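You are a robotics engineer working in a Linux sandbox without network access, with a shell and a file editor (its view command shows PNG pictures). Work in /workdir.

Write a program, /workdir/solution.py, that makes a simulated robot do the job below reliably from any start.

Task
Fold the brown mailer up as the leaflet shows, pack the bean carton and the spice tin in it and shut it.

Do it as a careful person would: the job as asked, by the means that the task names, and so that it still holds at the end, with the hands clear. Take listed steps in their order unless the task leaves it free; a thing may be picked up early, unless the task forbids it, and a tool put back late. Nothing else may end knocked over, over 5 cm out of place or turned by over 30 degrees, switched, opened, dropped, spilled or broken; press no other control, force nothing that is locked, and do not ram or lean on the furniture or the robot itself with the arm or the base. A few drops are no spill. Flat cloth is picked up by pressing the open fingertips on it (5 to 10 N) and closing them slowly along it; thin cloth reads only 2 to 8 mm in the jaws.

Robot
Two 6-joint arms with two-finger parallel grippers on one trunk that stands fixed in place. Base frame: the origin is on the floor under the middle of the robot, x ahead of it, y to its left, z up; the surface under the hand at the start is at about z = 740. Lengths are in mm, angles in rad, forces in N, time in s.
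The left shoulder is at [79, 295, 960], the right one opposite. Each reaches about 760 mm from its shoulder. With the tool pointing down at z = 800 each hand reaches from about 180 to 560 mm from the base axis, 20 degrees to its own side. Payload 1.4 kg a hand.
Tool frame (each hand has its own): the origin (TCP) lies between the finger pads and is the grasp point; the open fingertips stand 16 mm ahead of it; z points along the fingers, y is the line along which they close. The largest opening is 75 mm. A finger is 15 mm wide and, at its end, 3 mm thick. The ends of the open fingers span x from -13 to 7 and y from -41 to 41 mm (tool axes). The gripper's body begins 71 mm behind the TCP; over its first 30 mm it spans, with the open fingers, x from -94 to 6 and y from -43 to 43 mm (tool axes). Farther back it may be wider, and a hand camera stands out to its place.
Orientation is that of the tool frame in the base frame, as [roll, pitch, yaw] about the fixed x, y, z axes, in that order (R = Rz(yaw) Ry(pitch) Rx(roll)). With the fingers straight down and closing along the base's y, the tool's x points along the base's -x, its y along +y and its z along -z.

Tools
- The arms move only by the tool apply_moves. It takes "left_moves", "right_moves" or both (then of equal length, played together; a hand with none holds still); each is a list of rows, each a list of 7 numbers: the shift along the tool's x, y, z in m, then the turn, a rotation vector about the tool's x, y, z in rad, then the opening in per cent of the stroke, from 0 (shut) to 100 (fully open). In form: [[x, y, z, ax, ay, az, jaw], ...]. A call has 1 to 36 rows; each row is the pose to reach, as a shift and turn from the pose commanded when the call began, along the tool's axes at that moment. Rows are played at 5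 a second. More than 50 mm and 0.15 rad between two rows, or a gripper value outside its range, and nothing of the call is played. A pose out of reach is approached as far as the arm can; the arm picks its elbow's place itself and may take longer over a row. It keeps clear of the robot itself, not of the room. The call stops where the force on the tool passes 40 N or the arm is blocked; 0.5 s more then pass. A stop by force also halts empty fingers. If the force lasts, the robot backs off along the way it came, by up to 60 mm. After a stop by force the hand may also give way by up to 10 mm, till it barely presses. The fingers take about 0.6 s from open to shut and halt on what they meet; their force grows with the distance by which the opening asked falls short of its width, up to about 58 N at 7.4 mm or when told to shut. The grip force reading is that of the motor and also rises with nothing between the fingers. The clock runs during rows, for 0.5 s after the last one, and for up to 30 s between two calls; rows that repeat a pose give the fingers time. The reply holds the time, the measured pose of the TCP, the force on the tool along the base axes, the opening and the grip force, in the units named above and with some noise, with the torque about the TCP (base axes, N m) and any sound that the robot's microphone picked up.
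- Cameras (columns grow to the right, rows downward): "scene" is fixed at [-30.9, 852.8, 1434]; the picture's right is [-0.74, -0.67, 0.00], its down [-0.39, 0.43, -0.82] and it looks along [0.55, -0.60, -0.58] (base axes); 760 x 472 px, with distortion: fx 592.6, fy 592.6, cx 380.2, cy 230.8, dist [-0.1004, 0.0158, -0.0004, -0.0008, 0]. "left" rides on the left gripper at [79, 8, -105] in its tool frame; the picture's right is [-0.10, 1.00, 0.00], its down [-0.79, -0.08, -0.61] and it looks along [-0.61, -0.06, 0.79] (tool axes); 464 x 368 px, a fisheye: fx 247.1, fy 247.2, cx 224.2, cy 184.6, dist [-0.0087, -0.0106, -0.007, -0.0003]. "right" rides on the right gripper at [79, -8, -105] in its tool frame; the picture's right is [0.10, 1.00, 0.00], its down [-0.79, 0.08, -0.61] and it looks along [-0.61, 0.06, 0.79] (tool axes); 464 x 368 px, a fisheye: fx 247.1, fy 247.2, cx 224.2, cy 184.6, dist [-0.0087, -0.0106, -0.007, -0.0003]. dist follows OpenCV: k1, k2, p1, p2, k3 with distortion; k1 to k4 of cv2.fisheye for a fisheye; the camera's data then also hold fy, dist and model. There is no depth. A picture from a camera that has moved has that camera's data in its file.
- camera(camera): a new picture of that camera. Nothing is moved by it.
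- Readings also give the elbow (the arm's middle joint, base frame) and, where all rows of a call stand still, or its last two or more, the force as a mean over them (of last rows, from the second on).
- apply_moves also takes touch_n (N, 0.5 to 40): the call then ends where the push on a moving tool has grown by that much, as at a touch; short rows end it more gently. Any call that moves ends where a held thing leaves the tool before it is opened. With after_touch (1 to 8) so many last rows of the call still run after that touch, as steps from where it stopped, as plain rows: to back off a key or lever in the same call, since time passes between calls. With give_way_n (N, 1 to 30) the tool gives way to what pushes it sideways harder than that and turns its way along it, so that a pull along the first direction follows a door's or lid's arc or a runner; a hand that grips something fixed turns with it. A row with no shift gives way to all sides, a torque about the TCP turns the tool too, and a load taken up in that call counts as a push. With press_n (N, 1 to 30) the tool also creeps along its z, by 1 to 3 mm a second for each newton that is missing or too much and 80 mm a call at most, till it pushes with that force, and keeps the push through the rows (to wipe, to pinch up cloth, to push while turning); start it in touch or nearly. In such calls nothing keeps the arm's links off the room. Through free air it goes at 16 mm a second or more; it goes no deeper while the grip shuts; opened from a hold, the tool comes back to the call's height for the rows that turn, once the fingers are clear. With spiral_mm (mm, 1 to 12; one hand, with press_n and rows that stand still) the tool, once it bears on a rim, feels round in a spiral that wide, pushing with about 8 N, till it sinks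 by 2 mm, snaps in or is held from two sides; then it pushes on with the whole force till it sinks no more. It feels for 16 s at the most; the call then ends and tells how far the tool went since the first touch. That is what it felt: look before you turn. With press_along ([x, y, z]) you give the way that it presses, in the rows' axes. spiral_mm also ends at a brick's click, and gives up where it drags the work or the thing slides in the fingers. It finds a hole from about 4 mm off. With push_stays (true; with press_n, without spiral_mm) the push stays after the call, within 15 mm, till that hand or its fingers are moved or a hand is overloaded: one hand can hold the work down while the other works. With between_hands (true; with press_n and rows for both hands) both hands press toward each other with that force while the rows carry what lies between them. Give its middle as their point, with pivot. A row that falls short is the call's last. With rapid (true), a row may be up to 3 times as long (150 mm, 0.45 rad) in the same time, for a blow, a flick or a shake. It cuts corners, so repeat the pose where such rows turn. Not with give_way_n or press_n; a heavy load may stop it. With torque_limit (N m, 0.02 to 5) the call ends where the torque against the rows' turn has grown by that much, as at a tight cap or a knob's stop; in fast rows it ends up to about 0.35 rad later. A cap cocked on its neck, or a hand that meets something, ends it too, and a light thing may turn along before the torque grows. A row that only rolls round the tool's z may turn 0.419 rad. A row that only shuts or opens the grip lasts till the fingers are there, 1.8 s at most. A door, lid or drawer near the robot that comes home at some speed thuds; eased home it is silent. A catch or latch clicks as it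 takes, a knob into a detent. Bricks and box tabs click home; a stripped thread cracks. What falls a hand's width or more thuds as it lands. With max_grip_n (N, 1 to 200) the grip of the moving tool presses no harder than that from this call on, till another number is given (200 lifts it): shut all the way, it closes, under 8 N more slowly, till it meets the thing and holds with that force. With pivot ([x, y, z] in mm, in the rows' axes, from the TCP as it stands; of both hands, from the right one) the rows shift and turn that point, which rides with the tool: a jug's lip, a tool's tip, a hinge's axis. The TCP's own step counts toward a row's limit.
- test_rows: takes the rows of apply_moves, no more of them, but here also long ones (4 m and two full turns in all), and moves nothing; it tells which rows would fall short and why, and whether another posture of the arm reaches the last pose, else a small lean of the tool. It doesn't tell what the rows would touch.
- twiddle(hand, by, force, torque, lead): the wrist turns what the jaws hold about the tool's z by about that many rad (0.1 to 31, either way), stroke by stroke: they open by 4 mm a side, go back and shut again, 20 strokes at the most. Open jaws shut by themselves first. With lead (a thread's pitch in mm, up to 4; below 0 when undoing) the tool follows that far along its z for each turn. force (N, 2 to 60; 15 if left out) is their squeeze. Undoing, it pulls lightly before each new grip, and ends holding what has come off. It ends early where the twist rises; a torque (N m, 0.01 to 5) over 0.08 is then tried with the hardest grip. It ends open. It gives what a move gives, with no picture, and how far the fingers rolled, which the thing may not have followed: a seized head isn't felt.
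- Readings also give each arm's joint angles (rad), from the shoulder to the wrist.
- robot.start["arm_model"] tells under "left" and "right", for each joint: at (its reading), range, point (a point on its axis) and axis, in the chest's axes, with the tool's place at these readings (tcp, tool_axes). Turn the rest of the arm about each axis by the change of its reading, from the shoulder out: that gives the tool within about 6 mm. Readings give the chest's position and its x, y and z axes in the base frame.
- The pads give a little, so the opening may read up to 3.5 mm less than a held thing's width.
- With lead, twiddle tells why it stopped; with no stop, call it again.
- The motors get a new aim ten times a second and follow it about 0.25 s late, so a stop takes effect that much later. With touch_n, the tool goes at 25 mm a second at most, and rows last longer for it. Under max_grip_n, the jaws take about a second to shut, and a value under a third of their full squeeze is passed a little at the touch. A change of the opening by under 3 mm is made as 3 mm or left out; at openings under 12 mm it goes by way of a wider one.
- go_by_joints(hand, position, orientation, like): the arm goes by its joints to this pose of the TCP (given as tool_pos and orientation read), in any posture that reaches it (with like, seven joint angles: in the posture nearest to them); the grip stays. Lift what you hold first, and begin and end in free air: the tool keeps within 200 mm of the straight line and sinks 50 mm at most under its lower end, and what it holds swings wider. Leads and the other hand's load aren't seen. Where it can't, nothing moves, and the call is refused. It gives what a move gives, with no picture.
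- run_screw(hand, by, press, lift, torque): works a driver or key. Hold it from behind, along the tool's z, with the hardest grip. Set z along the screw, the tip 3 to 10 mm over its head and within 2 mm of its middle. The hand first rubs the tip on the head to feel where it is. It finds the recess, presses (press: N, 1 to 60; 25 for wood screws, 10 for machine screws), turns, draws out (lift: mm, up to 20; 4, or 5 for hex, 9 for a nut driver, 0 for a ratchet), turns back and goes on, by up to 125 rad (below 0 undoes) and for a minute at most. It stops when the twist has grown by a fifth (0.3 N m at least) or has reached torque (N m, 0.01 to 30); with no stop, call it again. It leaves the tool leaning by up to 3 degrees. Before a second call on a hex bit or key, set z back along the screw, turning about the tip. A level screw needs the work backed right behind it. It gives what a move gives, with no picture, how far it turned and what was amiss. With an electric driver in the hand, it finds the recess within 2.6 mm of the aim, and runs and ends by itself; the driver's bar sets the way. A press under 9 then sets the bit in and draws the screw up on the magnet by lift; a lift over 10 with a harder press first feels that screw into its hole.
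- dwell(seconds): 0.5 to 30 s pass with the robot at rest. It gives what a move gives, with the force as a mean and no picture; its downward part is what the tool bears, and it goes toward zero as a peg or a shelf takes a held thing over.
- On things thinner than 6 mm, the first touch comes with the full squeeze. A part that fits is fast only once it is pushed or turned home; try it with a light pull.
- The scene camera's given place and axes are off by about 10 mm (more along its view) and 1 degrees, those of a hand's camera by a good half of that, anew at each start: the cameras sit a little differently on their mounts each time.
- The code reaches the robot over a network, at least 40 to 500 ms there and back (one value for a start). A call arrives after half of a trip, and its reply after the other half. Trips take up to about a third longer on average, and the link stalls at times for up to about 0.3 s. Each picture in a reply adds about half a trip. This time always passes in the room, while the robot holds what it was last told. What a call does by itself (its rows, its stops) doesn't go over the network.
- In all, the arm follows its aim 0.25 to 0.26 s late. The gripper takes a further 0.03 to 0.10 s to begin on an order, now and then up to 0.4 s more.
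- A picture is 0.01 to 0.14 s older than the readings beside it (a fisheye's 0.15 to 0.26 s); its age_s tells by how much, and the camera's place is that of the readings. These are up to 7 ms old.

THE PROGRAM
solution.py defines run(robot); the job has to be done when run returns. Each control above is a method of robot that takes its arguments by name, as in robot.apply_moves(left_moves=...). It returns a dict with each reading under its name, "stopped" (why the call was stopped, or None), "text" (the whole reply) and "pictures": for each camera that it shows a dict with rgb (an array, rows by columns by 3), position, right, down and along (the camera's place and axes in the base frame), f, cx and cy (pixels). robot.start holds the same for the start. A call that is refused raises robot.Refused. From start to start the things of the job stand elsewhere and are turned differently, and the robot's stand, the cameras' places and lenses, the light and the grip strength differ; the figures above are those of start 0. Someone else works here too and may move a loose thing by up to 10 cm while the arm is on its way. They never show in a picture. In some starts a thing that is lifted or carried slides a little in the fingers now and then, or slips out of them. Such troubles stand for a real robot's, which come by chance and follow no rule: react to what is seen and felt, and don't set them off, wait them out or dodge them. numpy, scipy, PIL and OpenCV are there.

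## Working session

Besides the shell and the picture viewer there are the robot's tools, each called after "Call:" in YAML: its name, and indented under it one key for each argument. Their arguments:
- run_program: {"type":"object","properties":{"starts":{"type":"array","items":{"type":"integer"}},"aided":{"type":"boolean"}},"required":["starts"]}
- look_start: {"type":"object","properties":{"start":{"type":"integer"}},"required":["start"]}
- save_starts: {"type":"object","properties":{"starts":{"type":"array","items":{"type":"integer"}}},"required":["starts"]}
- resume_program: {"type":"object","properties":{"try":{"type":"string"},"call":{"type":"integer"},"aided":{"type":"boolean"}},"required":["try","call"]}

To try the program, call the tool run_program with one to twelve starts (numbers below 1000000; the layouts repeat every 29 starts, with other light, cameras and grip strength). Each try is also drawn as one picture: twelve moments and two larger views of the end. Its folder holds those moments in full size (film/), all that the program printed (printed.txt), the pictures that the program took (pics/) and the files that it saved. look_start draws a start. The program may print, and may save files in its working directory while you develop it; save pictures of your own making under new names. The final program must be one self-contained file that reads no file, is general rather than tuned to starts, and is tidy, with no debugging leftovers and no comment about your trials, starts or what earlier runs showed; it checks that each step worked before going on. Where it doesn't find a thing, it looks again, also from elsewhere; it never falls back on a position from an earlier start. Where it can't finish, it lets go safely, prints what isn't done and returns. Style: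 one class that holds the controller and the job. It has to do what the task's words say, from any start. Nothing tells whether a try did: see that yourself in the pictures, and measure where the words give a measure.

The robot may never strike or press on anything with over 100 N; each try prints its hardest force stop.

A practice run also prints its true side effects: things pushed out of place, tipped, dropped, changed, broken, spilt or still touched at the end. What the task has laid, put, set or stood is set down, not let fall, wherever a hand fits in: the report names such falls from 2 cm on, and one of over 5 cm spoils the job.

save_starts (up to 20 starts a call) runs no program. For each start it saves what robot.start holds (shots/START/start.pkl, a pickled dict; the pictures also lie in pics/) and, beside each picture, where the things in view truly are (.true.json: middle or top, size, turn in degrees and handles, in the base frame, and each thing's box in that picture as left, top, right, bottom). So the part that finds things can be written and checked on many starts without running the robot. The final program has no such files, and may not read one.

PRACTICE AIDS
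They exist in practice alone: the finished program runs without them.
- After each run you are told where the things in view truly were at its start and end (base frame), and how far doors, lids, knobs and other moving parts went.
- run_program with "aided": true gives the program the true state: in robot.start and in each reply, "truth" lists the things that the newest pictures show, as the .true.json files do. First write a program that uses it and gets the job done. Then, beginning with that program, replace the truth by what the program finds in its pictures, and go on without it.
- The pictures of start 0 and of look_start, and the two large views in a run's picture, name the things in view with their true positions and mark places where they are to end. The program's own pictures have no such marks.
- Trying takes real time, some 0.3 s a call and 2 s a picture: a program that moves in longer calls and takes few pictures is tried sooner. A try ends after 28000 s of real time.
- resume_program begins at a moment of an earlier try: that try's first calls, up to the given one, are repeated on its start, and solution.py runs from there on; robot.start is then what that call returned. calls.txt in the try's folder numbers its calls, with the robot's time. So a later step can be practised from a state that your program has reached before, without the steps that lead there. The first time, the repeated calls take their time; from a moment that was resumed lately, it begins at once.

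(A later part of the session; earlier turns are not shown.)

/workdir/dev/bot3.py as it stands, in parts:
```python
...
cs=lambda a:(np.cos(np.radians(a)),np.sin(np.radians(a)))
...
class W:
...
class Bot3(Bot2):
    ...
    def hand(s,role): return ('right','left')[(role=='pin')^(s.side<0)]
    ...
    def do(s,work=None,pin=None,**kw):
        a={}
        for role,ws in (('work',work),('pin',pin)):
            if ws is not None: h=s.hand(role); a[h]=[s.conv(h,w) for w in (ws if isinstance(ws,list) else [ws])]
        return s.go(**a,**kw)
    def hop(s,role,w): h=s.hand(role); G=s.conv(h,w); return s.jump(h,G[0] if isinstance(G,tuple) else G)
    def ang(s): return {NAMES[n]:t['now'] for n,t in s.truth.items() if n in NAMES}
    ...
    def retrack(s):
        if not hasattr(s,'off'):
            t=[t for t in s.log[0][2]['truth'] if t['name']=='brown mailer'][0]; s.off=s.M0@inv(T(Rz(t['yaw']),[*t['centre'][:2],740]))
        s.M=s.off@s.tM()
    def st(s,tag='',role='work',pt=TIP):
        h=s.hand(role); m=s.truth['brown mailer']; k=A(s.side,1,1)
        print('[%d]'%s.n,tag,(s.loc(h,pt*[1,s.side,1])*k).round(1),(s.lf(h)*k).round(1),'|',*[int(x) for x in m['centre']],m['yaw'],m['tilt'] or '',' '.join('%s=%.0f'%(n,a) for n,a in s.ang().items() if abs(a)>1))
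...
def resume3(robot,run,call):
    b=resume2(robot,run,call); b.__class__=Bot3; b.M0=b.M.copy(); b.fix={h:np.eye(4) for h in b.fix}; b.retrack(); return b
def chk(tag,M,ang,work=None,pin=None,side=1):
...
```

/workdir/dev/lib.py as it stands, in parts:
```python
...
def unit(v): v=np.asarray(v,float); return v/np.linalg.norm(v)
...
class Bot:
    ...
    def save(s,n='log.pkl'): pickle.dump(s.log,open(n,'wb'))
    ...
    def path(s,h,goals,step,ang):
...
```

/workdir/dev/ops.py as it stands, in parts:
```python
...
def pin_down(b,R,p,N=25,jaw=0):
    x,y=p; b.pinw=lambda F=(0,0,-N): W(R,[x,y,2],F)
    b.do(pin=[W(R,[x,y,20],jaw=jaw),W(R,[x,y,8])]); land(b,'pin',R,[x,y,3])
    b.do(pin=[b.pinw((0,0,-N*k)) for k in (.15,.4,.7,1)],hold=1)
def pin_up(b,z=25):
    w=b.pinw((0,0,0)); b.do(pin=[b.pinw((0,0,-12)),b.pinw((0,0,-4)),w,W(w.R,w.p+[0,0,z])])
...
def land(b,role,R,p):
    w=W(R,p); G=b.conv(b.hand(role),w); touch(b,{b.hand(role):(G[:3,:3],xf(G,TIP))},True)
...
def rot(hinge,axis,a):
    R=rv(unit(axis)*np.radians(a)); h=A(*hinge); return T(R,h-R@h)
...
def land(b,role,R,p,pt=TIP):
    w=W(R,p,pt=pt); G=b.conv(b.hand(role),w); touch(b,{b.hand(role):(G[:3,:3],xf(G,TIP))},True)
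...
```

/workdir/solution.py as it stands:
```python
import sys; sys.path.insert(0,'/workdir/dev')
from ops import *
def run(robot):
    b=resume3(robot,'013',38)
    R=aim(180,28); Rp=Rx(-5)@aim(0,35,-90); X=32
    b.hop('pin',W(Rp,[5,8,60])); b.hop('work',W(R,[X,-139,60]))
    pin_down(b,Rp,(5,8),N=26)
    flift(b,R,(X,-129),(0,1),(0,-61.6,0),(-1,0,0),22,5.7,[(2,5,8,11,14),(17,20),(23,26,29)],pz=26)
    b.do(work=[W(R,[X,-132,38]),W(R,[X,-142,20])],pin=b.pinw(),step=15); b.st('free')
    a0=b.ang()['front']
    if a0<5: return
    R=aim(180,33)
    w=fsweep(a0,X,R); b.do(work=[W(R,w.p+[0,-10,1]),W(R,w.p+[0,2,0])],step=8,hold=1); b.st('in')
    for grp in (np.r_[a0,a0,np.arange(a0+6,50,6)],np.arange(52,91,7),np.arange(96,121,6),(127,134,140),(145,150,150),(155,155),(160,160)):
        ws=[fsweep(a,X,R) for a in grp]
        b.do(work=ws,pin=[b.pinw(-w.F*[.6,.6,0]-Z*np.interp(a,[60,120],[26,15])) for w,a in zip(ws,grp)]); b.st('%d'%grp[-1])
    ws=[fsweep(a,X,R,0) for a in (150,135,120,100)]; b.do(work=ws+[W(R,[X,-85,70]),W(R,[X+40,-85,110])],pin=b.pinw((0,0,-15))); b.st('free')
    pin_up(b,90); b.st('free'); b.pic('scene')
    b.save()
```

```bash
cd /workdir/runs; grep -l "front=[2-9][0-9]\|'fw': [2-9][0-9]" */printed.txt; for r in 029 030 031 032; do echo == $r; tail -n +2 ${r}*/solution.py | head -24 | cut -c1-220; grep -v "^ *\[.*\] \['" ${r}*/printed.txt | head -24 | cut -c1-150; done
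```

```text
026_start12/printed.txt
028_start12/printed.txt
034_start12/printed.txt
== 029
from ops import *
def run(robot):
    b=resume3(robot,'013',38)
    b.do(pin=W(aim(30,25),[-50,0,25]))
    R=aim(180,25); b.hop('work',W(R,[22,-138,40]))
    pin_down(b,aim(-10,40),(-25,30))
    edge_lift(b,R,(22,-61.6),(0,-1),67.4,16,5.5,50)
    b.save()
    if b.ang()['front']<15: return
    b.do(work=W(aim(180,30),[75,-145,12]),hold=1)
    for top in (90,110,130,150,165):
        b.do(work=[fw(a,Tq=min(5.5,(a-20)/10)) for a in np.arange(25,top+1,5)],hold=2); b.st(top)
        b.do(work=[fw(a) for a in np.arange(top-10,24,-10)],hold=1); b.st('rest')
    b.dwell(15); b.st('later')
    b.save()
[44] down [  25.1 -138.    -0.3] [ 3.3 -0.9 11.2] | 376 -12 741 -94.0  
[45] load [  25.2 -127.7    0.7] [  4.9 -13.8   1.7] | 376 -12 741 -94.0  
[46] lift [ 17.2 -59.5  58.2] [-0.4 -1.  -0.7] | 377 -12 741 -93.0  
[47] free [  24.1 -150.7   56.6] [-1.   1.4 -1.2] | 377 -12 741 -93.0  
== 030
from ops import *
def run(robot):
    b=resume3(robot,'013',38)
    b.do(pin=W(aim(30,25),[-50,0,25]))
    R=aim(180,25); b.hop('work',W(R,[30,-138,40]))
    pin_down(b,aim(-10,40),(-15,25))
    out=A(0,-1,0); hinge=A(30,-61.6,0); P=lambda d,z: hinge+out*d+Z*z; r=67.4
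    for name,R,jaw,pt,N,e in (('pad12',Rx(12)@aim(180,15),60,(5,22.5,16),7,-1),('back',aim(180,15),0,TIP,7,2),('back15',Rx(18)@aim(180,15),0,TIP,7,2),('pad25',Rx(25)@aim(180,15),40,(5,15,16),7,-1)):
        if jaw and (R@A(0,1,0))[1]>0: pt=A(*pt)*[1,-1,1]
        w=lambda p,F=None: W(R,p,F,jaw,pt)
        b.do(work=[w(P(r+9,25)),w(P(r+9,8))],hold=2); b.do(work=w(P(r+9,-1)),step=4,hold=1)
        b.do(work=[w(P(r+e,-1),-out*N*k) for k in (.3,.6,1)]+[w(P(r+e,z),-out*N) for z in (0,1)],hold=1); b.st(name,pt=A(*pt))
        o=''
        for a in np.arange(3,17,2.5):
            c,s=cs(a); b.do(work=[w(P(r*cs(x)[0]+e,r*cs(x)[1]+.5),-N*out+Z*2*min(1,x/8)) for x in (a-1.2,a)]); f=b.ang()['front']; o+=' %.1f%s'%(f,b.lf('right').round(0))
            if f<a/2-1: break
        print(o)
        b.do(work=[w(P(r+10,25))],hold=1)
    b.save()
[45] pad12 [  31.5 -127.1    1.2] [ 2.8 -5.3 -0.6] | 376 -12 741 -94.0  
 0.6[-0. -5. -3.] 3.2[ 0. -5. -4.] 6.0[ 1. -6. -4.] 0.3[-0. -1. -2.]
[53] back [  31.9 -129.2    0.4] [ 0.6 -6.3 -0.8] | 376 -12 741 -94.0  
 1.6[ 1. -5. -4.] 4.5[ 0. -5. -3.] 6.5[ 1. -4. -3.] 8.8[ 0. -5. -3.] 11.3[ 0. -6. -5.] 0.0[-2.  0. -2.]
  [61] ["right hand out of reach, approached as far as the arm can: row 4 (row 4: the arm would meet the robot's body; "]
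  [62] ["right hand out of reach, approached as far as the arm can: row 2 (row 2: the arm would meet the robot's body; "]
[63] back15 [  27.9 -115.4   30. ] [-2.5 -0.5 -1.4] | 377 -12 741 -94.0  
 0.0[-0. -0. -2.]
[68] pad25 [  29.1 -113.5   30. ] [ 0.   0.  -1.8] | 377 -12 741 -94.0  
 0.0[-0. -1. -2.]
== 031
from ops import *
def run(robot):
    b=resume3(robot,'013',38)
    b.do(pin=W(aim(30,25),[-50,0,25]))
    R=aim(180,15); b.hop('work',W(R,[30,-138,40]))
    pin_down(b,aim(-10,40),(-15,25))
    out=A(0,-1,0); hinge=A(30,-61.6,0); P=lambda d,z: hinge+out*d+Z*z; r=67.4
    for name,R,jaw,pt,N,e in (('pad12',Rx(12)@aim(180,15),60,(5,22.5,16),7,-1),('back',aim(180,15),0,TIP,7,2),('back15',Rx(18)@aim(180,15),0,TIP,7,2),('pad25',Rx(25)@aim(180,15),40,(5,15,16),7,-1)):
        if jaw and (R@A(0,1,0))[1]>0: pt=A(*pt)*[1,-1,1]
        w=lambda p,F=None: W(R,p,F,jaw,pt)
        b.do(work=[w(P(r+9,25)),w(P(r+9,8))],hold=2); b.do(work=w(P(r+9,-1)),step=4,hold=1)
        b.do(work=[w(P(r+e,-1),-out*N*k) for k in (.3,.6,1)]+[w(P(r+e,z),-out*N) for z in (0,1)],hold=1); b.st(name,pt=A(*pt))
        o=''
        for a in np.arange(3,17,2.5):
            c,s=cs(a); b.do(work=[w(P(r*cs(x)[0]+e,r*cs(x)[1]+.5),-N*out+Z*2*min(1,x/8)) for x in (a-1.2,a)]); f=b.ang()['front']; o+=' %.1f%s'%(f,b.lf('right').round(0))
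            if f<a/2-1: break
        print(o)
        b.do(work=[w(P(r+10,25))],hold=1)
    b.save()
[45] pad12 [  31.1 -127.     1.7] [ 1.5 -5.8  2.5] | 377 -12 741 -94.0  
 0.7[ 2. -5. -2.] 2.8[ 0. -4. -3.] 0.9[ 0. -1. -2.]
[52] back [  31.2 -128.6    0.8] [ 0.6 -6.3 -1.1] | 377 -12 741 -94.0  
 2.3[-0. -5. -3.] 4.8[ 0. -5. -4.] 8.3[-2. -4. -4.] 9.2[ 0. -4. -4.] 11.4[-0. -6. -5.] 0.0[-1. -0. -2.]
  [60] ["right hand out of reach, approached as far as the arm can: row 4 (row 4: the arm would meet the robot's body; "]
  [61] ["right hand out of reach, approached as far as the arm can: row 2 (row 2: the arm would meet the robot's body; "]
[62] back15 [  28.2 -116.4   31.8] [-0.5  0.1 -2.3] | 378 -12 741 -94.0  
 0.0[-2. -0. -2.]
[67] pad25 [  28.5 -114.6   31.9] [ 0.  -0.4 -1.7] | 378 -12 741 -94.0  
 0.0[-0. -0. -2.]
== 032
from ops import *
def run(robot):
    b=resume3(robot,'013',38)
    b.do(pin=W(aim(30,25),[-50,0,25]))
    R=aim(180,15); b.hop('work',W(R,[22,-138,40]))
    pin_down(b,aim(-10,40),(-25,30))
    edge_lift(b,R,(22,-61.6),(0,-1),67.4,13,5.5,50)
    b.save()
    if b.ang()['front']<15: return
    b.do(work=W(aim(180,30),[75,-145,12]),hold=1)
    for top in (90,110,130,150,165):
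        b.do(work=[fw(a,Tq=min(5.5,(a-20)/10)) for a in np.arange(25,top+1,5)],hold=2); b.st(top)
        b.do(work=[fw(a) for a in np.arange(top-10,24,-10)],hold=1); b.st('rest')
    b.dwell(15); b.st('later')
    b.save()
[44] down [  22.9 -137.1    0.7] [-0.1 -0.5  1.4] | 376 -12 741 -94.0  
[45] load [  24.1 -130.4    1. ] [-0.8 -4.4 -0.2] | 376 -12 741 -94.0  
[46] lift [ 13.2 -65.9  55.1] [-0.5 -0.  -2.6] | 377 -12 741 -93.0  
[47] free [  23.8 -149.7   55.9] [-1.2  1.4 -1.2] | 377 -12 741 -93.0  
[49] down [  22.2 -138.5    0.4] [ 0.2 -0.8  1.4] | 377 -12 741 -93.0  
[50] load [  22.  -128.6    1. ] [-3.4 -5.6 -1.7] | 377 -12 741 -93.0  
[51] lift [ 12.8 -65.1  55.9] [ 0.6 -1.1 -1. ] | 378 -13 741 -93.0  
[52] free [  24.5 -150.    57.3] [-2.   1.7 -0.6] | 378 -13 741 -93.0  
[54] down [  22.3 -139.     0.6] [ 0.8 -0.   1.7] | 378 -13 741 -93.0  
[55] load [  22.  -128.7    0.6] [-3.  -4.   1.2] | 378 -13 741 -93.0  
[56] lift [ 13.8 -66.8  55.8] [-1.1 -0.6 -1.6] | 379 -13 741 -93.0  
[57] free [  24.3 -149.1   57. ] [-2.   1.7 -0.9] | 379 -13 741 -93.0  
```

```bash
cd /workdir/runs; for r in 026 028 034; do echo == $r; tail -n +3 ${r}*/solution.py | head -16 | cut -c1-200; grep -v "^ *\[.*\] \['" ${r}*/printed.txt | head -16 | cut -c1-130; done
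```

```text
== 026
def run(robot):
    b=resume2(robot,'013',38); b.fix['right']=np.eye(4)
    RL=la(0,40); X=40; PY=0
    b.go(left=[at(la(30,25),[-50,0,25]),at(RL,[X-30,PY,12])],hold=2)
    R,pt,jaw=la(180,25),A(5,0,16),0
    b.jump('right',at(R,[X,-137,40],pt))
    G=at(RL,[X-30,PY,1])
    b.go(left=[G,b.push('left',G,[0,0,-25])],step=3,hold=1); print(b.loc('left'),b.lf('left'),end=''); b.angles()
    for R,pt,jaw,F in ((la(180,25),A(5,0,16),0,18),):
        b.go(right=[(at(R,[X,-137,25],pt),jaw),at(R,[X,-137,8],pt)],hold=3)
        b.go(right=at(R,[X,-137,-2],pt),step=4,hold=1); print(b.loc('right',pt),b.lf('right'))
        E=lambda z,f=F: b.push('right',at(R,[X,-130+max(z,0)**2/135,z],pt),[0,f,0],pt)
        fs=np.linspace(0,F,6)[1:]
        b.go(right=[E(-2,f) for f in fs]+[E(z) for z in np.arange(-2,1,1)],left=[b.push('left',G,[0,-f*.7,-25]) for f in fs],hold=2); print(b.loc('right',pt),b.lf('right'),b.lf('left'),end=''); b.angl
        for z0 in np.arange(2,32,6):
            b.go(right=[E(z) for z in np.arange(z0,z0+6,1.5)],hold=2); print(z0+4.5,b.loc('right',pt),b.lf('right'),end=''); b.angles()
[ 4.96 -7.3  -4.43] [-4.35 -2.23 25.2 ]    [376.0, -12.0, 741.0] -94.0 0 {}
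[  42.93 -137.49   -0.49] [ 1.88 -0.96 10.9 ]
[  42.5  -126.9     0.75] [  2.7  -16.66   2.05] [-1.17  9.57 21.31]    [376.0, -12.0, 741.0] -94.0 0 {}
6.5 [  42.49 -126.15    5.22] [  1.47 -14.64  -2.99]    [376.0, -12.0, 741.0] -94.0 0 {'fw': 3.4}
12.5 [  42.38 -125.03   11.45] [  1.89 -13.93  -3.67]    [376.0, -12.0, 741.0] -94.0 0 {'fw': 8.8}
18.5 [  42.61 -123.61   17.2 ] [  0.84 -14.78  -3.17]    [376.0, -12.0, 741.0] -94.0 0 {'fw': 13.9}
24.5 [  42.67 -121.68   23.14] [  0.81 -15.65  -2.26]    [376.0, -12.0, 741.0] -94.0 0 {'fw': 19.1}
30.5 [  42.8  -118.6    30.06] [  1.68 -15.48  -0.65]    [376.0, -12.0, 741.0] -94.0 0 {'fw': 25.7}
== 028
def run(robot):
    b=resume2(robot,'026',49); b.fix['right']=np.eye(4)
    RL=la(0,40); X=40; PY=0; pt=A(5,0,16); R=la(180,25); G=at(RL,[X-30,PY,1])
    def E(a,N=16,Tt=5.5,r=68):
        c,s=np.cos(np.radians(a)),np.sin(np.radians(a))
        return b.push('right',at(R,[X,-63-r*c,r*s],pt),[0,N*c+Tt*s,-N*s+Tt*c],pt)
    print(b.lgoal('right')[:3,3],E(26)[:3,3])
    for a in (28,34,40,46,52):
        b.go(right=[E(a-2),E(a),E(a+2)],hold=1); print(a+2,b.loc('right',pt),b.lf('right'),end=''); b.angles()
    P=lambda r,a: at(R,[X,-61.6-r*np.cos(np.radians(a)),r*np.sin(np.radians(a))],pt)
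    b.go(right=[P(75,45),P(85,20)],left=b.push('left',G,[0,0,-25]),step=10,hold=2); b.angles()
    if b.truth['front wall']['now']<12: b.save(); return
    b.go(right=[P(80,3),P(55,5)],hold=2,step=10); b.angles()
    b.go(left=[b.push('left',G,[0,0,-10]),G])
    G=at(RL,[-40,20,1]); b.go(left=[b.lby('left',[0,0,15]),T(None,[0,0,15])@G],hold=1); b.go(left=[G,b.push('left',G,[0,0,-25])],step=4)
    print('CALL',b.n)
[ 25.61 -64.55  64.98] [ 28.73 -70.62  60.98]
30 [  42.99 -118.34   31.84] [  0.05 -14.04  -1.4 ]    [376.0, -12.0, 741.0] -94.0 0 {'fw': 27.3}
36 [  43.31 -114.47   38.36] [  0.77 -14.28   1.9 ]    [376.0, -12.0, 741.0] -94.0 0 {'fw': 34.1}
42 [  43.55 -111.7    42.29] [ -0.76 -14.     3.3 ]    [376.0, -12.0, 741.0] -94.0 0 {'fw': 38.5}
48 [  43.55 -106.38   48.53] [  1.68 -13.11   4.  ]    [376.0, -12.0, 741.0] -94.0 0 {'fw': 45.4}
54 [  43.73 -101.21   53.05] [  3.46 -11.47   7.  ]    [376.0, -12.0, 741.0] -94.0 0 {'fw': 52.0}
    [376.0, -12.0, 741.0] -94.0 0 {'fw': 23.2}
    [376.0, -12.0, 741.0] -94.0 0 {'fw': 23.5}
CALL 59
70 [ 42.4  -90.75  44.82] [ 0.17 -4.63 -1.79]    [386.0, -12.0, 741.0] -93.0 0 {'fw': 58.3}
    [386.0, -12.0, 741.0] -93.0 0 {'fw': 17.2}
90 [ 42.99 -83.54  49.09] [ 1.38 -8.06  4.  ]    [386.0, -12.0, 741.0] -93.0 0 {'fw': 64.4}
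    [386.0, -12.0, 741.0] -93.0 0 {'fw': 18.2}
110 [ 43.4  -79.85  50.26] [  2.35 -10.98  12.61]    [386.0, -12.0, 741.0] -93.0 0 {'fw': 67.4}
    [386.0, -13.0, 741.0] -93.0 0 {'fw': 18.1}
130 [ 44.42 -88.44  44.96] [  0.82 -14.93  17.86]    [387.0, -13.0, 741.0] -93.0 0 {'fw': 58.4}
== 034
def run(robot):
    b=resume3(robot,'013',38)
    b.do(pin=W(aim(30,25),[-50,0,25]))
    R=aim(180,10); b.hop('work',W(R,[22,-138,40]))
    pin_down(b,aim(-20,40),(15,35),N=27)
    edge_lift(b,R,(22,-61.6),(0,-1),67.4,17,5.5,50)
    b.save()
    if b.ang()['front']<15: return
    pin_up(b,15); pin_down(b,aim(-20,40),(-35,35),N=20)
    b.do(work=W(aim(180,30),[75,-145,12]),hold=1)
    for top in (90,110,130,145,155,165):
        b.do(work=[fw(a,Tq=min(5.5,(a-20)/10)) for a in np.arange(25,top+1,5)],hold=2); b.st(top)
        b.do(work=[fw(a) for a in np.arange(top-10,24,-10)],hold=1); b.st('rest')
    b.dwell(15); b.st('later')
    b.save()
[45] load [  23.5 -127.4    1.5] [  3.4 -16.4   3.1] | 376 -12 741 -94.0  
[46] lift [  9.7 -58.6  54.7] [-0.6 -0.  -1.7] | 376 -12 741 -94.0  
[47] free [  23.9 -147.7   55.9] [-1.6  1.  -0.7] | 376 -12 741 -94.0  
[50] load [  22.5 -128.3    0.5] [  0.8 -15.1   0.8] | 376 -12 741 -94.0  
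[51] lift [  23.  -104.6   50.7] [  0.3 -12.7   6.7] | 376 -12 741 -94.0  front=49
[52] free [  25.7 -149.2   57.3] [-2.1  1.4 -0.7] | 376 -12 741 -94.0  front=22
[57] 90 [ 68.5 -42.7  62.9] [ 1.1 -2.3  0.2] | 385 -15 741 -90.0  front=22
[58] rest [  76.2 -128.5   22.3] [0.4 0.  1.3] | 385 -15 741 -90.0  front=22
[59] 110 [ 71.2 -24.5  57.7] [ 0.8 -2.3  0.4] | 385 -15 741 -90.0  front=22
[60] rest [  75.9 -129.4   21.5] [-0.1 -0.2  2. ] | 385 -15 741 -90.0  front=22
[61] 130 [ 74.9 -13.2  45.7] [ 0.7 -2.2  0.7] | 385 -15 741 -90.0  front=22
[62] rest [  76.6 -127.6   20.7] [0.5 0.6 2.2] | 385 -15 741 -90.0  front=22
[63] 145 [76.4 -7.  33.6] [ 0.4 -2.6  0.5] | 385 -15 741 -90.0  front=22
[64] rest [  75.9 -131.8   15.6] [-0.   0.3  2.2] | 385 -15 741 -90.0  front=22
[65] 155 [78.6 -7.3 25.2] [ 0.8 -2.3  0.6] | 385 -15 741 -90.0  front=22
[66] rest [  76.8 -130.8   16.7] [ 1.5 -0.6  0.9] | 385 -15 741 -90.0  front=22
```

```bash
cd /workdir; cat >> dev/ops.py <<'EOF'
def flift(b,R,c0,n0,hinge,axis,N,Tq,top,da=2,cancel=.65,off=3,pz=25,follow=0,gap=10,dn=3,tries=4,a0=0):
    c0=A(*c0,0); n0=unit(A(*n0,0)); v=c0-gap*n0; h=b.hand('work')
    for t in range(tries):
        b.do(work=[W(R,v+Z*25,jaw=0),W(R,v+Z*8)])
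        if t==0: land(b,'work',R,v)
        b.do(work=[W(R,v+Z*1.5),W(R,c0+off*n0+Z*1)],step=5,hold=1)
        ks=(0,0,.33,.67,1)
        b.do(work=[W(R,c0+off*n0-Z,n0*N*k-Z*dn) for k in ks],pin=[b.pinw(-n0*N*k*cancel-Z*pz) for k in ks],hold=1); b.st('load')
        ws=[];ps=[]
        for a in np.arange(0,top+.1,da):
            M=rot(hinge,axis,a); F=M[:3,:3]@(n0*N+Z*Tq*min(1,a/18))
            ws.append(W(rot(hinge,axis,a*follow)[:3,:3]@R,xf(M,c0+Z*.5)+n0*off,F)); ps.append(b.pinw(-F*[cancel,cancel,0]-Z*pz))
        b.do(work=ws,pin=ps); b.st('lift')
        p=xf(M,c0); ok=(b.loc(h)*[b.side,1,1]-p)@n0<20
        b.do(work=[W(ws[-1].R,p-8*n0+Z*5),W(R,v+Z*(p[2]+5))],pin=b.pinw(),step=20); b.st('free')
        if ok: return True
        b.retrack()
EOF
python3 - <<'EOF'
s=open('/workdir/solution.py').read()
i=s.index("    flift("); j=s.index("    a0=b.ang")
s=s[:i]+"    flift(b,aim(180,20),(X,-129),(0,1),(0,-61.6,0),(-1,0,0),15,5.5,30,pz=26)\n"+s[j:]
open('/workdir/solution.py','w').write(s)
EOF
```

```text
(no output)
```

Call:
resume_program:
  try: "013_start12"
  call: 38
  aided: true

```text
start 12: the program ran to its end; ended at 117 s after 36 calls; force stops 0; side effects: none; picture: runs/056_start12/film.png
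truly, at the start (base frame, mm): brown mailer middle [376.0, -12.0, 741.0], turned -94.0 degrees; bean carton middle [499.0, 350.0, 751.0], turned -21.0 degrees; brown mailer inside top [380.0, -13.0, 743.0], turned -94.0 degrees; spice tin middle [559.0, -252.0, 749.0], turned -167.0 degrees; brown mailer right inner wall middle [361.0, -223.0, 741.0], turned to 0.0 degrees (shut 90.0, open 0.0); brown mailer right wall top middle [364.0, -187.0, 741.0], turned to 0.0 degrees (shut 90.0, open 0.0); brown mailer right outer wall middle [367.0, -149.0, 741.0], turned to 0.0 degrees (shut 90.0, open 0.0); brown mailer right front ear middle [273.0, -133.0, 741.0], turned to -0.0 degrees (shut 90.0, open 0.0); brown mailer left inner wall middle [391.0, 199.0, 741.0], turned to 0.0 degrees (shut 90.0, open 0.0); brown mailer right back ear middle [461.0, -146.0, 741.0], turned to 0.0 degrees (shut 90.0, open 0.0); brown mailer left wall top middle [388.0, 162.0, 741.0], turned to 0.0 degrees (shut 90.0, open 0.0); brown mailer left front ear middle [291.0, 122.0, 741.0], turned to -0.0 degrees (shut 90.0, open 0.0)
truly, at the end (base frame, mm): brown mailer middle [380.0, -17.0, 742.0], turned -93.0 degrees; bean carton middle [499.0, 350.0, 751.0], turned -21.0 degrees; brown mailer inside top [384.0, -18.0, 743.0], turned -93.0 degrees; spice tin middle [559.0, -252.0, 749.0], turned -167.0 degrees; brown mailer front wall middle [315.0, -14.0, 775.0], turned to 83.6 degrees (shut 90.0, open 0.0); brown mailer right front ear middle [300.0, -140.0, 773.0], turned to -18.6 degrees (shut 90.0, open 0.0); brown mailer back wall middle [475.0, -22.0, 742.0], turned to -0.0 degrees (shut 90.0, open 0.0); brown mailer left front ear middle [312.0, 112.0, 773.0], turned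 to -18.6 degrees (shut 90.0, open 0.0); brown mailer left outer wall middle [387.0, 120.0, 742.0], turned to 0.0 degrees (shut 90.0, open 0.0); brown mailer right outer wall middle [373.0, -155.0, 742.0], turned to 0.0 degrees (shut 90.0, open 0.0); brown mailer left back ear middle [480.0, 105.0, 742.0], turned to 0.1 degrees (shut 90.0, open 0.0); brown mailer right wall top middle [371.0, -192.0, 742.0], turned to 0.0 degrees (shut 90.0, open 0.0); brown mailer right back ear middle [468.0, -149.0, 742.0], turned to 0.1 degrees (shut 90.0, open 0.0); brown mailer left wall top middle [389.0, 157.0, 742.0], turned to 0.0 degrees (shut 90.0, open 0.0); brown mailer lid middle [569.0, -27.0, 742.0], turned to -0.0 degrees (shut 90.0, open 0.0); brown mailer right inner wall middle [369.0, -229.0, 742.0], turned to 0.0 degrees (shut 90.0, open 0.0)
truly, parts that move: brown mailer right inner wall turns from 90 (shut) to 0 (open) degrees: 0 at the start, 0 to 0 on the way, 0 at the end; brown mailer right wall top turns from 90 (shut) to 0 (open) degrees: 0 at the start, 0 to 0 on the way, 0 at the end; brown mailer right outer wall turns from 90 (shut) to 0 (open) degrees: 0 at the start, 0 to 0.1 on the way, 0 at the end; brown mailer right front ear turns from 90 (shut) to 0 (open) degrees: -0 at the start, -37.7 to -0 on the way, -18.6 at the end; brown mailer left inner wall turns from 90 (shut) to 0 (open) degrees: 0 at the start, 0 to 0 on the way, -0 at the end; brown mailer right back ear turns from 90 (shut) to 0 (open) degrees: 0 at the start, 0 to 0.1 on the way, 0.1 at the end; brown mailer left wall top turns from 90 (shut) to 0 (open) degrees: 0 at the start, 0 to 0 on the way, 0 at the end; brown mailer left front ear turns from 90 (shut) to 0 (open)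 degrees: -0 at the start, -37.7 to -0 on the way, -18.6 at the end
   touch left 9.0 gap 0.8/6.3 f 1.4/6.1 fix 2.3
   touch right 3.0 gap 1.2/2.5 f 1.6/11.5 fix -0.3
[56] load [  32.9 -127.    -0.3] [  4.1 -14.8   7.5] | 377 -16 741 -94.0  
[57] lift [ 17.9 -64.7  43.4] [-0.   0.2 -1.8] | 379 -16 741 -93.0  
[58] free [  31.4 -136.5   38.6] [-2.4  2.1 -0.9] | 379 -16 741 -93.0  
[61] load [  34.  -127.3   -0.4] [  2.2 -15.8   2.8] | 379 -16 741 -93.0  
[62] lift [  34.6 -117.4   31.8] [ -0.4 -14.5   0.1] | 380 -16 741 -93.0  front=28
[63] free [  30.9 -137.1   37.5] [-0.5  1.2 -1.4] | 380 -16 741 -93.0  front=8
[64] in [  37.3 -139.8   -0.3] [ 4.3 -4.2  8.4] | 380 -16 741 -93.0  front=8
[65] 44 [  36.2 -115.5   31.9] [-1.2 -9.5 -1. ] | 380 -16 741 -93.0  front=36
[66] 87 [ 34.2 -68.3  57.4] [ 2.9 -5.5  4. ] | 380 -16 741 -93.0  front=86
[67] 120 [ 33.9 -33.5  50.2] [ 1.4 -4.7  2.9] | 380 -16 741 -93.0  front=120
[68] 140 [ 33.5 -20.4  38.9] [ 2.2 -5.6  7.1] | 380 -16 741 -93.0  fearR=-3 fearL=-3 front=137
[69] 150 [ 32.4 -16.9  32.4] [ 3.4 -4.2 13. ] | 380 -16 741 -93.0  fearR=-18 fearL=-18 front=144
[70] 155 [ 28.5 -14.8  29.4] [ 2.4 -6.1 14.1] | 380 -16 741 -93.0  fearR=-27 fearL=-27 front=147
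[71] 160 [ 28.5 -13.5  26.7] [ 3.2 -2.9 15.5] | 380 -16 741 -93.0  fearR=-38 fearL=-38 front=150
[72] free [ 69.4 -78.3 108.9] [-1.   1.2 -0.4] | 380 -16 741 -93.0  fearR=-19 fearL=-19 front=84
[73] free [ 72.6 -82.9 107.9] [-0.1  1.4 -0.6] | 380 -17 742 -93.0  fearR=-19 fearL=-19 front=84
```

```bash
cd /workdir; cat >> dev/ops.py <<'EOF'
def PL(lean,t=10): return Rx(-lean)@aim(180,t)
def bsweep(a,X=0,r=222):
    c,s=cs(a); d=np.interp(a,[0,30,55],[-20,-14,-3]); lean=np.interp(a,[70,150],[57,30])
    return W(PL(lean),[X,61.7+r*c-d*s,max(1,1.5+r*s+d*c)])
EOF
cat > tmp/c1.py <<'EOF'
import sys; sys.path.insert(0,'/workdir/dev')
from ops import *
M=T(Rz(-170),[377,-43,740])
for pin in (W(PL(-55),[0,-25,3]),W(PL(-50),[0,-35,3])):
  for a in (3,10,20,40,60,90,110,125,135,145,155):
    l=min(12,a*.4); chk('%d'%a,M,{'back':a-l*.7,'lid':l},bsweep(a),pin)
EOF
python3 tmp/c1.py | sed 's/pin: tip-base -1//'
```

```text
3   work: tip-tuck 1 | fing-tuck -1 | body-table 12   | fing-base 2
10   work: fing-tuck -1   | fing-base 2
20   work: fing-tuck 0   | fing-base 2
40   work: J4 lim 9   | fing-base 2
60   work: tip-tuck -1 | fing-tuck 3   | fing-base 2
90   work: tip-tuck -1   | fing-base 2
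110   work: tip-tuck -0   | fing-base 2
125   work: tip-tuck 0   | fing-base 2
135   work: tip-tuck 1   | fing-base 2 | wrist-tuck 7
145   work: tip-tuck 1   | fing-base 2 | body-lid 6 | body-tuck 5 | wrist-tuck -13 | body-wingL 11  GAP 7
155   work: tip-tuck 1   | fing-base 2 | fing-lid -1 | body-lid -1 | cam-lid 2 | mot-lid -4 | body-tuck -1 | cam-tuck -6 | mot-tuck -27 | cam-wingR 7 | body-wingL 8  GAP -11
3   work: tip-tuck 1 | fing-tuck -1 | body-table 12   | fing-base 4
10   work: fing-tuck -1   | fing-base 4
20   work: fing-tuck 0   | fing-base 4
40   work: J4 lim 9   | fing-base 4
60   work: tip-tuck -1 | fing-tuck 3   | fing-base 4
90   work: tip-tuck -1   | fing-base 4
110   work: tip-tuck -0   | fing-base 4
125   work: tip-tuck 0   | fing-base 4
135   work: tip-tuck 1   | fing-base 4 | wrist-tuck 2
145   work: tip-tuck 1   | fing-base 4 | body-lid 3 | body-tuck -1 | mot-tuck 6 | wrist-tuck -5 | body-wingL 9  GAP 10
155   work: tip-tuck 1   | fing-base 4 | fing-lid -1 | body-lid -1 | cam-lid 3 | mot-lid -1 | body-tuck -1 | cam-tuck -13 | mot-tuck -31 | cam-wingR 9 | body-wingL 9  GAP -15
```

```bash
cd /workdir; cat >> dev/ops.py <<'EOF'
def bsweep(a,X=0,k=1):
    c,s=cs(a); d=np.interp(a,[0,30,55],[-20,-14,-3]); lean=np.interp(a,[70,150],[57,20]); r=np.interp(a,[60,105],[222,54])
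    T_=370/r*np.interp(a,[5,25],[0,1])*k; n=T_*np.interp(a,[60,70,110,125,150],[0,.6,.6,.7,.3])
    return W(PL(lean),[X,61.7+r*c-d*s,max(1,1.5+r*s+d*c)],T_*A(0,-s,c)-n*A(0,c,s))
EOF
cat > solution.py <<'EOF'
import sys; sys.path.insert(0,'/workdir/dev')
from ops import *
def run(robot):
    b=resume3(robot,'039',68); b.fix['right'][2,3]=3.8; b.fix['left'][2,3]=3.2
    Rp=PL(-52); X=0
    b.hop('pin',W(Rp,[0,-25,60])); b.hop('work',W(PL(0),[X,320,60]))
    pin_down(b,Rp,(0,-25),N=20)
    flift(b,PL(0),(X,310.5),(0,-1),(0,61.7,0),(1,0,0),7,1.6,26,pz=20,da=1.3)
    if b.ang()['back']+b.ang()['lid']<3: return
    b.do(work=[W(PL(57),[X,335,60]),W(PL(57),[X,335,10])]); land(b,'work',PL(57),[X,335,0])
    b.do(work=[W(PL(57),[X,335,2]),W(PL(57),[X,285,2])],step=12,hold=1); b.st('in')
    for grp in (np.arange(6,31,4),np.arange(35,61,5),np.arange(63,85,3),np.arange(87,106,3),np.arange(110,123,4)):
        ws=[bsweep(a) for a in grp]
        b.do(work=ws,pin=[b.pinw(-w.F*[.6,.6,0]-Z*20) for w in ws],step=45); b.st('%d'%grp[-1])
    pin_up(b,8); b.st('unpinned')
    b.do(pin=[W(Rp,[0,-120,20]),W(Rp,[0,-210,70])]); b.st('away')
    for grp in ((126,130,134,134),(138,142,142),(146,146)):
        b.do(work=[bsweep(a) for a in grp]); b.st('%d'%grp[-1])
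    b.do(work=[bsweep(a,k=k) for a,k in ((138,.8),(128,.6),(116,.5),(106,.3))]+[W(PL(50),[X,85,52]),W(PL(50),[X,150,70])],step=15); b.st('free')
    b.pic('scene'); b.save()
EOF
```

```text
(no output)
```

Call:
resume_program:
  try: "039_start12"
  call: 68
  aided: true

```text
start 12: the program ran to its end; ended at 144 s after 17 calls; force stops 0; side effects: sampler is still touched; picture: runs/057_start12/film.png
truly, at the start (base frame, mm): brown mailer middle [376.0, -12.0, 741.0], turned -94.0 degrees; bean carton middle [499.0, 350.0, 751.0], turned -21.0 degrees; brown mailer inside top [380.0, -13.0, 743.0], turned -94.0 degrees; spice tin middle [559.0, -252.0, 749.0], turned -167.0 degrees; brown mailer right inner wall middle [361.0, -223.0, 741.0], turned to 0.0 degrees (shut 90.0, open 0.0); brown mailer right wall top middle [364.0, -187.0, 741.0], turned to 0.0 degrees (shut 90.0, open 0.0); brown mailer right outer wall middle [367.0, -149.0, 741.0], turned to 0.0 degrees (shut 90.0, open 0.0); brown mailer right front ear middle [273.0, -133.0, 741.0], turned to -0.0 degrees (shut 90.0, open 0.0); brown mailer left inner wall middle [391.0, 199.0, 741.0], turned to 0.0 degrees (shut 90.0, open 0.0); brown mailer right back ear middle [461.0, -146.0, 741.0], turned to 0.0 degrees (shut 90.0, open 0.0); brown mailer left wall top middle [388.0, 162.0, 741.0], turned to 0.0 degrees (shut 90.0, open 0.0); brown mailer left front ear middle [291.0, 122.0, 741.0], turned to -0.0 degrees (shut 90.0, open 0.0)
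truly, at the end (base frame, mm): brown mailer middle [377.0, -43.0, 741.0], turned -170.0 degrees; bean carton middle [499.0, 350.0, 751.0], turned -21.0 degrees; brown mailer inside top [378.0, -47.0, 743.0], turned -170.0 degrees; spice tin middle [397.0, -539.0, 749.0], turned 160.0 degrees; brown mailer front wall middle [360.0, 51.0, 742.0], turned to 0.3 degrees (shut 90.0, open 0.0); brown mailer tuck flap middle [427.0, -318.0, 745.0], turned to -0.0 degrees (shut 90.0, open 0.0); brown mailer left front ear middle [486.0, 73.0, 742.0], turned to 0.0 degrees (shut 90.0, open 0.0); brown mailer back wall middle [394.0, -137.0, 741.0], turned to -0.0 degrees (shut 90.0, open 0.0); brown mailer left outer wall middle [512.0, -18.0, 742.0], turned to 0.1 degrees (shut 90.0, open 0.0); brown mailer right front ear middle [235.0, 27.0, 742.0], turned to 0.1 degrees (shut 90.0, open 0.0); brown mailer right outer wall middle [242.0, -67.0, 742.0], turned to 0.0 degrees (shut 90.0, open 0.0); brown mailer left wall top middle [549.0, -11.0, 742.0], turned to 0.0 degrees (shut 90.0, open 0.0); brown mailer right wall top middle [205.0, -74.0, 742.0], turned to 0.0 degrees (shut 90.0, open 0.0); brown mailer lid middle [411.0, -229.0, 743.0], turned to 1.4 degrees (shut 90.0, open 0.0); brown mailer left back ear middle [519.0, -113.0, 742.0], turned to 0.1 degrees (shut 90.0, open 0.0); brown mailer right back ear middle [268.0, -158.0, 742.0], turned to 0.1 degrees (shut 90.0, open 0.0)
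truly, parts that move: brown mailer right inner wall turns from 90 (shut) to 0 (open) degrees: 0 at the start, 0 to 0 on the way, 0 at the end; brown mailer right wall top turns from 90 (shut) to 0 (open) degrees: 0 at the start, 0 to 0 on the way, 0 at the end; brown mailer right outer wall turns from 90 (shut) to 0 (open) degrees: 0 at the start, 0 to 0 on the way, 0 at the end; brown mailer right front ear turns from 90 (shut) to 0 (open) degrees: -0 at the start, -0 to 0.1 on the way, 0.1 at the end; brown mailer left inner wall turns from 90 (shut) to 0 (open) degrees: 0 at the start, 0 to 0 on the way, 0 at the end; brown mailer right back ear turns from 90 (shut) to 0 (open) degrees: 0 at the start, 0 to 0.1 on the way, 0.1 at the end; brown mailer left wall top turns from 90 (shut) to 0 (open) degrees: 0 at the start, 0 to 0 on the way, 0 at the end; brown mailer left front ear turns from 90 (shut) to 0 (open) degrees: -0 at the start, -0 to -0 on the way, 0 at the end
   touch left 3.0 gap -0.5/4.7 f 1.9/5.3 fix 1.1
   touch right 3.0 gap 1.6/2.9 f 1.4/6.2 fix 3.5
[83] load [  0.3 309.4  -0.5] [0.2 6.8 6.4] | 377 -44 741 -170.0  
[84] lift [ -1.3 281.7 106.2] [0.1 6.6 1.2] | 377 -43 741 -170.0  back=12 lid=17 tuck=6
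[85] free [ -2.5 319.9 115.6] [ 2.8 -1.1 -0.3] | 377 -43 741 -170.0  lid=1
```

```bash
cd /workdir; sed -i 's/7,1.6,26,pz=20,da=1.3/6,1.6,31,pz=20,da=1.5/' solution.py
```

```text
(no output)
```

Call:
resume_program:
  try: "039_start12"
  call: 68
  aided: true

```text
start 12: the program ran to its end; ended at 144 s after 17 calls; force stops 0; side effects: sampler is still touched; picture: runs/058_start12/film.png
truly, at the start (base frame, mm): brown mailer middle [376.0, -12.0, 741.0], turned -94.0 degrees; bean carton middle [499.0, 350.0, 751.0], turned -21.0 degrees; brown mailer inside top [380.0, -13.0, 743.0], turned -94.0 degrees; spice tin middle [559.0, -252.0, 749.0], turned -167.0 degrees; brown mailer right inner wall middle [361.0, -223.0, 741.0], turned to 0.0 degrees (shut 90.0, open 0.0); brown mailer right wall top middle [364.0, -187.0, 741.0], turned to 0.0 degrees (shut 90.0, open 0.0); brown mailer right outer wall middle [367.0, -149.0, 741.0], turned to 0.0 degrees (shut 90.0, open 0.0); brown mailer right front ear middle [273.0, -133.0, 741.0], turned to -0.0 degrees (shut 90.0, open 0.0); brown mailer left inner wall middle [391.0, 199.0, 741.0], turned to 0.0 degrees (shut 90.0, open 0.0); brown mailer right back ear middle [461.0, -146.0, 741.0], turned to 0.0 degrees (shut 90.0, open 0.0); brown mailer left wall top middle [388.0, 162.0, 741.0], turned to 0.0 degrees (shut 90.0, open 0.0); brown mailer left front ear middle [291.0, 122.0, 741.0], turned to -0.0 degrees (shut 90.0, open 0.0)
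truly, at the end (base frame, mm): brown mailer middle [377.0, -43.0, 741.0], turned -170.0 degrees; bean carton middle [499.0, 350.0, 751.0], turned -21.0 degrees; brown mailer inside top [378.0, -47.0, 743.0], turned -170.0 degrees; spice tin middle [397.0, -539.0, 749.0], turned 160.0 degrees; brown mailer front wall middle [360.0, 51.0, 742.0], turned to 0.4 degrees (shut 90.0, open 0.0); brown mailer left front ear middle [485.0, 72.0, 742.0], turned to 0.0 degrees (shut 90.0, open 0.0); brown mailer back wall middle [394.0, -137.0, 741.0], turned to -0.0 degrees (shut 90.0, open 0.0); brown mailer left outer wall middle [512.0, -18.0, 742.0], turned to 0.0 degrees (shut 90.0, open 0.0); brown mailer right front ear middle [235.0, 27.0, 742.0], turned to 0.1 degrees (shut 90.0, open 0.0); brown mailer tuck flap middle [427.0, -318.0, 748.0], turned to 0.1 degrees (shut 90.0, open 0.0); brown mailer right outer wall middle [242.0, -68.0, 742.0], turned to 0.0 degrees (shut 90.0, open 0.0); brown mailer left wall top middle [549.0, -12.0, 742.0], turned to 0.0 degrees (shut 90.0, open 0.0); brown mailer right wall top middle [205.0, -75.0, 742.0], turned to 0.0 degrees (shut 90.0, open 0.0); brown mailer left back ear middle [519.0, -113.0, 742.0], turned to 0.1 degrees (shut 90.0, open 0.0); brown mailer right back ear middle [268.0, -159.0, 742.0], turned to 0.1 degrees (shut 90.0, open 0.0); brown mailer lid middle [411.0, -229.0, 744.0], turned to 2.6 degrees (shut 90.0, open 0.0)
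truly, parts that move: brown mailer right inner wall turns from 90 (shut) to 0 (open) degrees: 0 at the start, 0 to 0 on the way, 0 at the end; brown mailer right wall top turns from 90 (shut) to 0 (open) degrees: 0 at the start, 0 to 0 on the way, 0 at the end; brown mailer right outer wall turns from 90 (shut) to 0 (open) degrees: 0 at the start, 0 to 0 on the way, 0 at the end; brown mailer right front ear turns from 90 (shut) to 0 (open) degrees: -0 at the start, -0 to 0.1 on the way, 0.1 at the end; brown mailer left inner wall turns from 90 (shut) to 0 (open) degrees: 0 at the start, 0 to 0 on the way, 0 at the end; brown mailer right back ear turns from 90 (shut) to 0 (open) degrees: 0 at the start, 0 to 0.1 on the way, 0.1 at the end; brown mailer left wall top turns from 90 (shut) to 0 (open) degrees: 0 at the start, 0 to 0 on the way, 0 at the end; brown mailer left front ear turns from 90 (shut) to 0 (open) degrees: -0 at the start, -0 to -0 on the way, 0 at the end
   touch left 3.0 gap -1.1/4.6 f 2.0/5.1 fix 1.2
   touch right 3.0 gap 1.4/3.0 f 1.0/4.8 fix 3.5
[83] load [  0.  309.9  -0.5] [1.2 4.2 4.3] | 377 -44 741 -170.0  
[84] lift [  0.7 262.2 121. ] [-0.6  0.1 -1.5] | 377 -43 741 -170.0  lid=3
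[85] free [ -2.8 320.5 131.1] [ 2.4 -1.3  0.2] | 377 -43 741 -170.0  lid=3
```

```bash
cd /workdir; sed -i 's/7,1.6,31,pz=20,da=1.5/X/; s/6,1.6,31,pz=20,da=1.5/7,1.6,31,pz=20,da=1.5,follow=.7/; s/<3: return/<2: return/' solution.py
```

```text
(no output)
```

Call:
resume_program:
  try: "039_start12"
  call: 68
  aided: true

```text
start 12: the program crashed; ended at 161 s after 24 calls; force stops 0; side effects: sampler is still touched; picture: runs/059_start12/film.png
truly, at the start (base frame, mm): brown mailer middle [376.0, -12.0, 741.0], turned -94.0 degrees; bean carton middle [499.0, 350.0, 751.0], turned -21.0 degrees; brown mailer inside top [380.0, -13.0, 743.0], turned -94.0 degrees; spice tin middle [559.0, -252.0, 749.0], turned -167.0 degrees; brown mailer right inner wall middle [361.0, -223.0, 741.0], turned to 0.0 degrees (shut 90.0, open 0.0); brown mailer right wall top middle [364.0, -187.0, 741.0], turned to 0.0 degrees (shut 90.0, open 0.0); brown mailer right outer wall middle [367.0, -149.0, 741.0], turned to 0.0 degrees (shut 90.0, open 0.0); brown mailer right front ear middle [273.0, -133.0, 741.0], turned to -0.0 degrees (shut 90.0, open 0.0); brown mailer left inner wall middle [391.0, 199.0, 741.0], turned to 0.0 degrees (shut 90.0, open 0.0); brown mailer right back ear middle [461.0, -146.0, 741.0], turned to 0.0 degrees (shut 90.0, open 0.0); brown mailer left wall top middle [388.0, 162.0, 741.0], turned to 0.0 degrees (shut 90.0, open 0.0); brown mailer left front ear middle [291.0, 122.0, 741.0], turned to -0.0 degrees (shut 90.0, open 0.0)
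truly, at the end (base frame, mm): brown mailer middle [377.0, -39.0, 741.0], turned -169.0 degrees; bean carton middle [499.0, 350.0, 751.0], turned -21.0 degrees; brown mailer inside top [378.0, -43.0, 743.0], turned -169.0 degrees; spice tin middle [397.0, -539.0, 749.0], turned 160.0 degrees; brown mailer front wall middle [359.0, 54.0, 742.0], turned to 0.3 degrees (shut 90.0, open 0.0); brown mailer tuck flap middle [429.0, -314.0, 749.0], turned to 0.0 degrees (shut 90.0, open 0.0); brown mailer left front ear middle [485.0, 77.0, 742.0], turned to 0.0 degrees (shut 90.0, open 0.0); brown mailer back wall middle [395.0, -133.0, 741.0], turned to -0.0 degrees (shut 90.0, open 0.0); brown mailer left outer wall middle [512.0, -14.0, 742.0], turned to 0.0 degrees (shut 90.0, open 0.0); brown mailer right front ear middle [234.0, 30.0, 742.0], turned to 0.1 degrees (shut 90.0, open 0.0); brown mailer right outer wall middle [242.0, -65.0, 742.0], turned to 0.0 degrees (shut 90.0, open 0.0); brown mailer left wall top middle [549.0, -7.0, 742.0], turned to -0.0 degrees (shut 90.0, open 0.0); brown mailer lid middle [413.0, -225.0, 744.0], turned to 2.7 degrees (shut 90.0, open 0.0); brown mailer left back ear middle [520.0, -108.0, 742.0], turned to 0.1 degrees (shut 90.0, open 0.0); brown mailer right wall top middle [205.0, -72.0, 742.0], turned to 0.0 degrees (shut 90.0, open 0.0); brown mailer right back ear middle [270.0, -156.0, 742.0], turned to 0.1 degrees (shut 90.0, open 0.0)
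truly, parts that move: brown mailer right inner wall turns from 90 (shut) to 0 (open) degrees: 0 at the start, 0 to 0 on the way, 0 at the end; brown mailer right wall top turns from 90 (shut) to 0 (open) degrees: 0 at the start, 0 to 0 on the way, 0 at the end; brown mailer right outer wall turns from 90 (shut) to 0 (open) degrees: 0 at the start, 0 to 0 on the way, 0 at the end; brown mailer right front ear turns from 90 (shut) to 0 (open) degrees: -0 at the start, -0 to 0.1 on the way, 0.1 at the end; brown mailer left inner wall turns from 90 (shut) to 0 (open) degrees: 0 at the start, 0 to 0 on the way, 0 at the end; brown mailer right back ear turns from 90 (shut) to 0 (open) degrees: 0 at the start, 0 to 0.1 on the way, 0.1 at the end; brown mailer left wall top turns from 90 (shut) to 0 (open) degrees: 0 at the start, 0 to 0 on the way, -0 at the end; brown mailer left front ear turns from 90 (shut) to 0 (open) degrees: -0 at the start, -0 to -0 on the way, 0 at the end
   touch left 5.0 gap -1.2/6.7 f 2.1/6.8 fix 1.0
   touch right 3.0 gap 1.3/3.0 f 1.6/5.6 fix 3.4
[84] load [  0.8 309.5  -0.6] [-2.1  6.7  8.1] | 377 -43 741 -170.0  
[85] lift [ -1.8 254.2 114.8] [-0.5 -0.1 -1.4] | 377 -42 741 -170.0  
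[86] free [ -2.6 326.7 129.8] [ 2.8 -0.1 -1. ] | 377 -42 741 -170.0  
[89] load [  2.6 308.8  -0.5] [-1.3  8.3  7.8] | 377 -42 741 -170.0  
[90] lift [ -2.1 268.7 120.4] [ 1.2  1.5 -1.5] | 377 -39 741 -169.0  back=5 lid=8 tuck=1
[91] free [ -4.4 325.9 129.6] [ 3.1 -0.9 -0.4] | 377 -39 741 -169.0  lid=3
   unreachable right [ 433.38 -385.38  805.66] 26.9 [-0.5   1.27  0.85  1.54  0.71 -0.86]
   unreachable right [ 433.38 -385.38  755.66] 1.2 [-0.5   1.39  0.83  1.54  0.71 -0.86]
  [92] ['right hand out of reach, approached as far as the arm can: row 8 (row 8: joint 4 at its end (1 is at the shoul']
Traceback (most recent call last):
  File "solution.py", line 10, in run
    b.do(work=[W(PL(57),[X,335,60]),W(PL(57),[X,335,10])]); land(b,'work',PL(57),[X,335,0])
    ~~~~^^^^^^^^^^^^^^^^^^^^^^^^^^^^^^^^^^^^^^^^^^^^^^^^^^
  File "/workdir/dev/bot3.py", line 22, in do
    return s.go(**a,**kw)
           ~~~~^^^^^^^^^^
  File "/workdir/dev/bot2.py", line 22, in go
    return s.move(**a,**kw)
           ~~~~~~^^^^^^^^^^
  File "/workdir/dev/lib.py", line 129, in move
    if 'out of reach' in r['text']: s.save(); raise RuntimeError(r['text'][r['text'].find('out of reach')-12:][:400])
                                              ^^^^^^^^^^^^^^^^^^^^^^^^^^^^^^^^^^^^^^^^^^^^^^^^^^^^^^^^^^^^^^^^^^^^^^^
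RuntimeError: 
right hand out of reach, approached as far as the arm can: row 8 (row 8: joint 4 at its end (1 is at the shoulder); short by 4.0 mm and 0.052 rad)
right joints allow a turn about the tool's z of: [2.967, -1.222]
chest position: [-0.3, 0.0, 959.8]
chest axes: [[1.0, 0.0, 0.0002], [0.0, 1.0, 0.0], [-0.0002, 0.0, 1.0]]
```

```bash
cd /workdir; python3 - <<'EOF'
s=open('dev/ops.py').read()
s=s.replace("return W(PL(lean),[X,61.7","return W(PL(lean,np.interp(a,[40,100],[28,12])),[X,61.7")
open('dev/ops.py','w').write(s)
EOF
cat > solution.py <<'EOF'
import sys; sys.path.insert(0,'/workdir/dev')
from ops import *
def run(robot):
    b=resume3(robot,'059',91); b.fix['right'][2,3]=3.4; b.fix['left'][2,3]=1.0
    Rp=PL(-52); X=0; b.pinw=lambda F=(0,0,-20): W(Rp,[0,-22,2],F); R=PL(55,28)
    b.do(work=[W(R,[X,335,60]),W(R,[X,330,10])]); land(b,'work',R,[X,330,0])
    b.do(work=[W(R,[X,330,2]),W(R,[X,285,2])],step=12,hold=1); b.st('in')
    for grp in (np.arange(6,31,4),np.arange(35,61,5),np.arange(63,85,3),np.arange(87,106,3),np.arange(110,123,4)):
        ws=[bsweep(a) for a in grp]
        b.do(work=ws,pin=[b.pinw(-w.F*[.6,.6,0]-Z*20) for w in ws],step=45); b.st('%d'%grp[-1])
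    pin_up(b,8); b.st('unpinned')
    b.do(pin=[W(Rp,[0,-120,20]),W(Rp,[0,-210,70])]); b.st('away')
    for grp in ((126,130,134,134),(138,142,142),(146,146)):
        b.do(work=[bsweep(a) for a in grp]); b.st('%d'%grp[-1])
    b.do(work=[bsweep(a,k=k) for a,k in ((138,.8),(128,.6),(116,.5),(106,.3))]+[W(PL(50),[X,85,52]),W(PL(50),[X,150,70])],step=15); b.st('free')
    b.pic('scene'); b.save()
EOF
```

```text
(no output)
```

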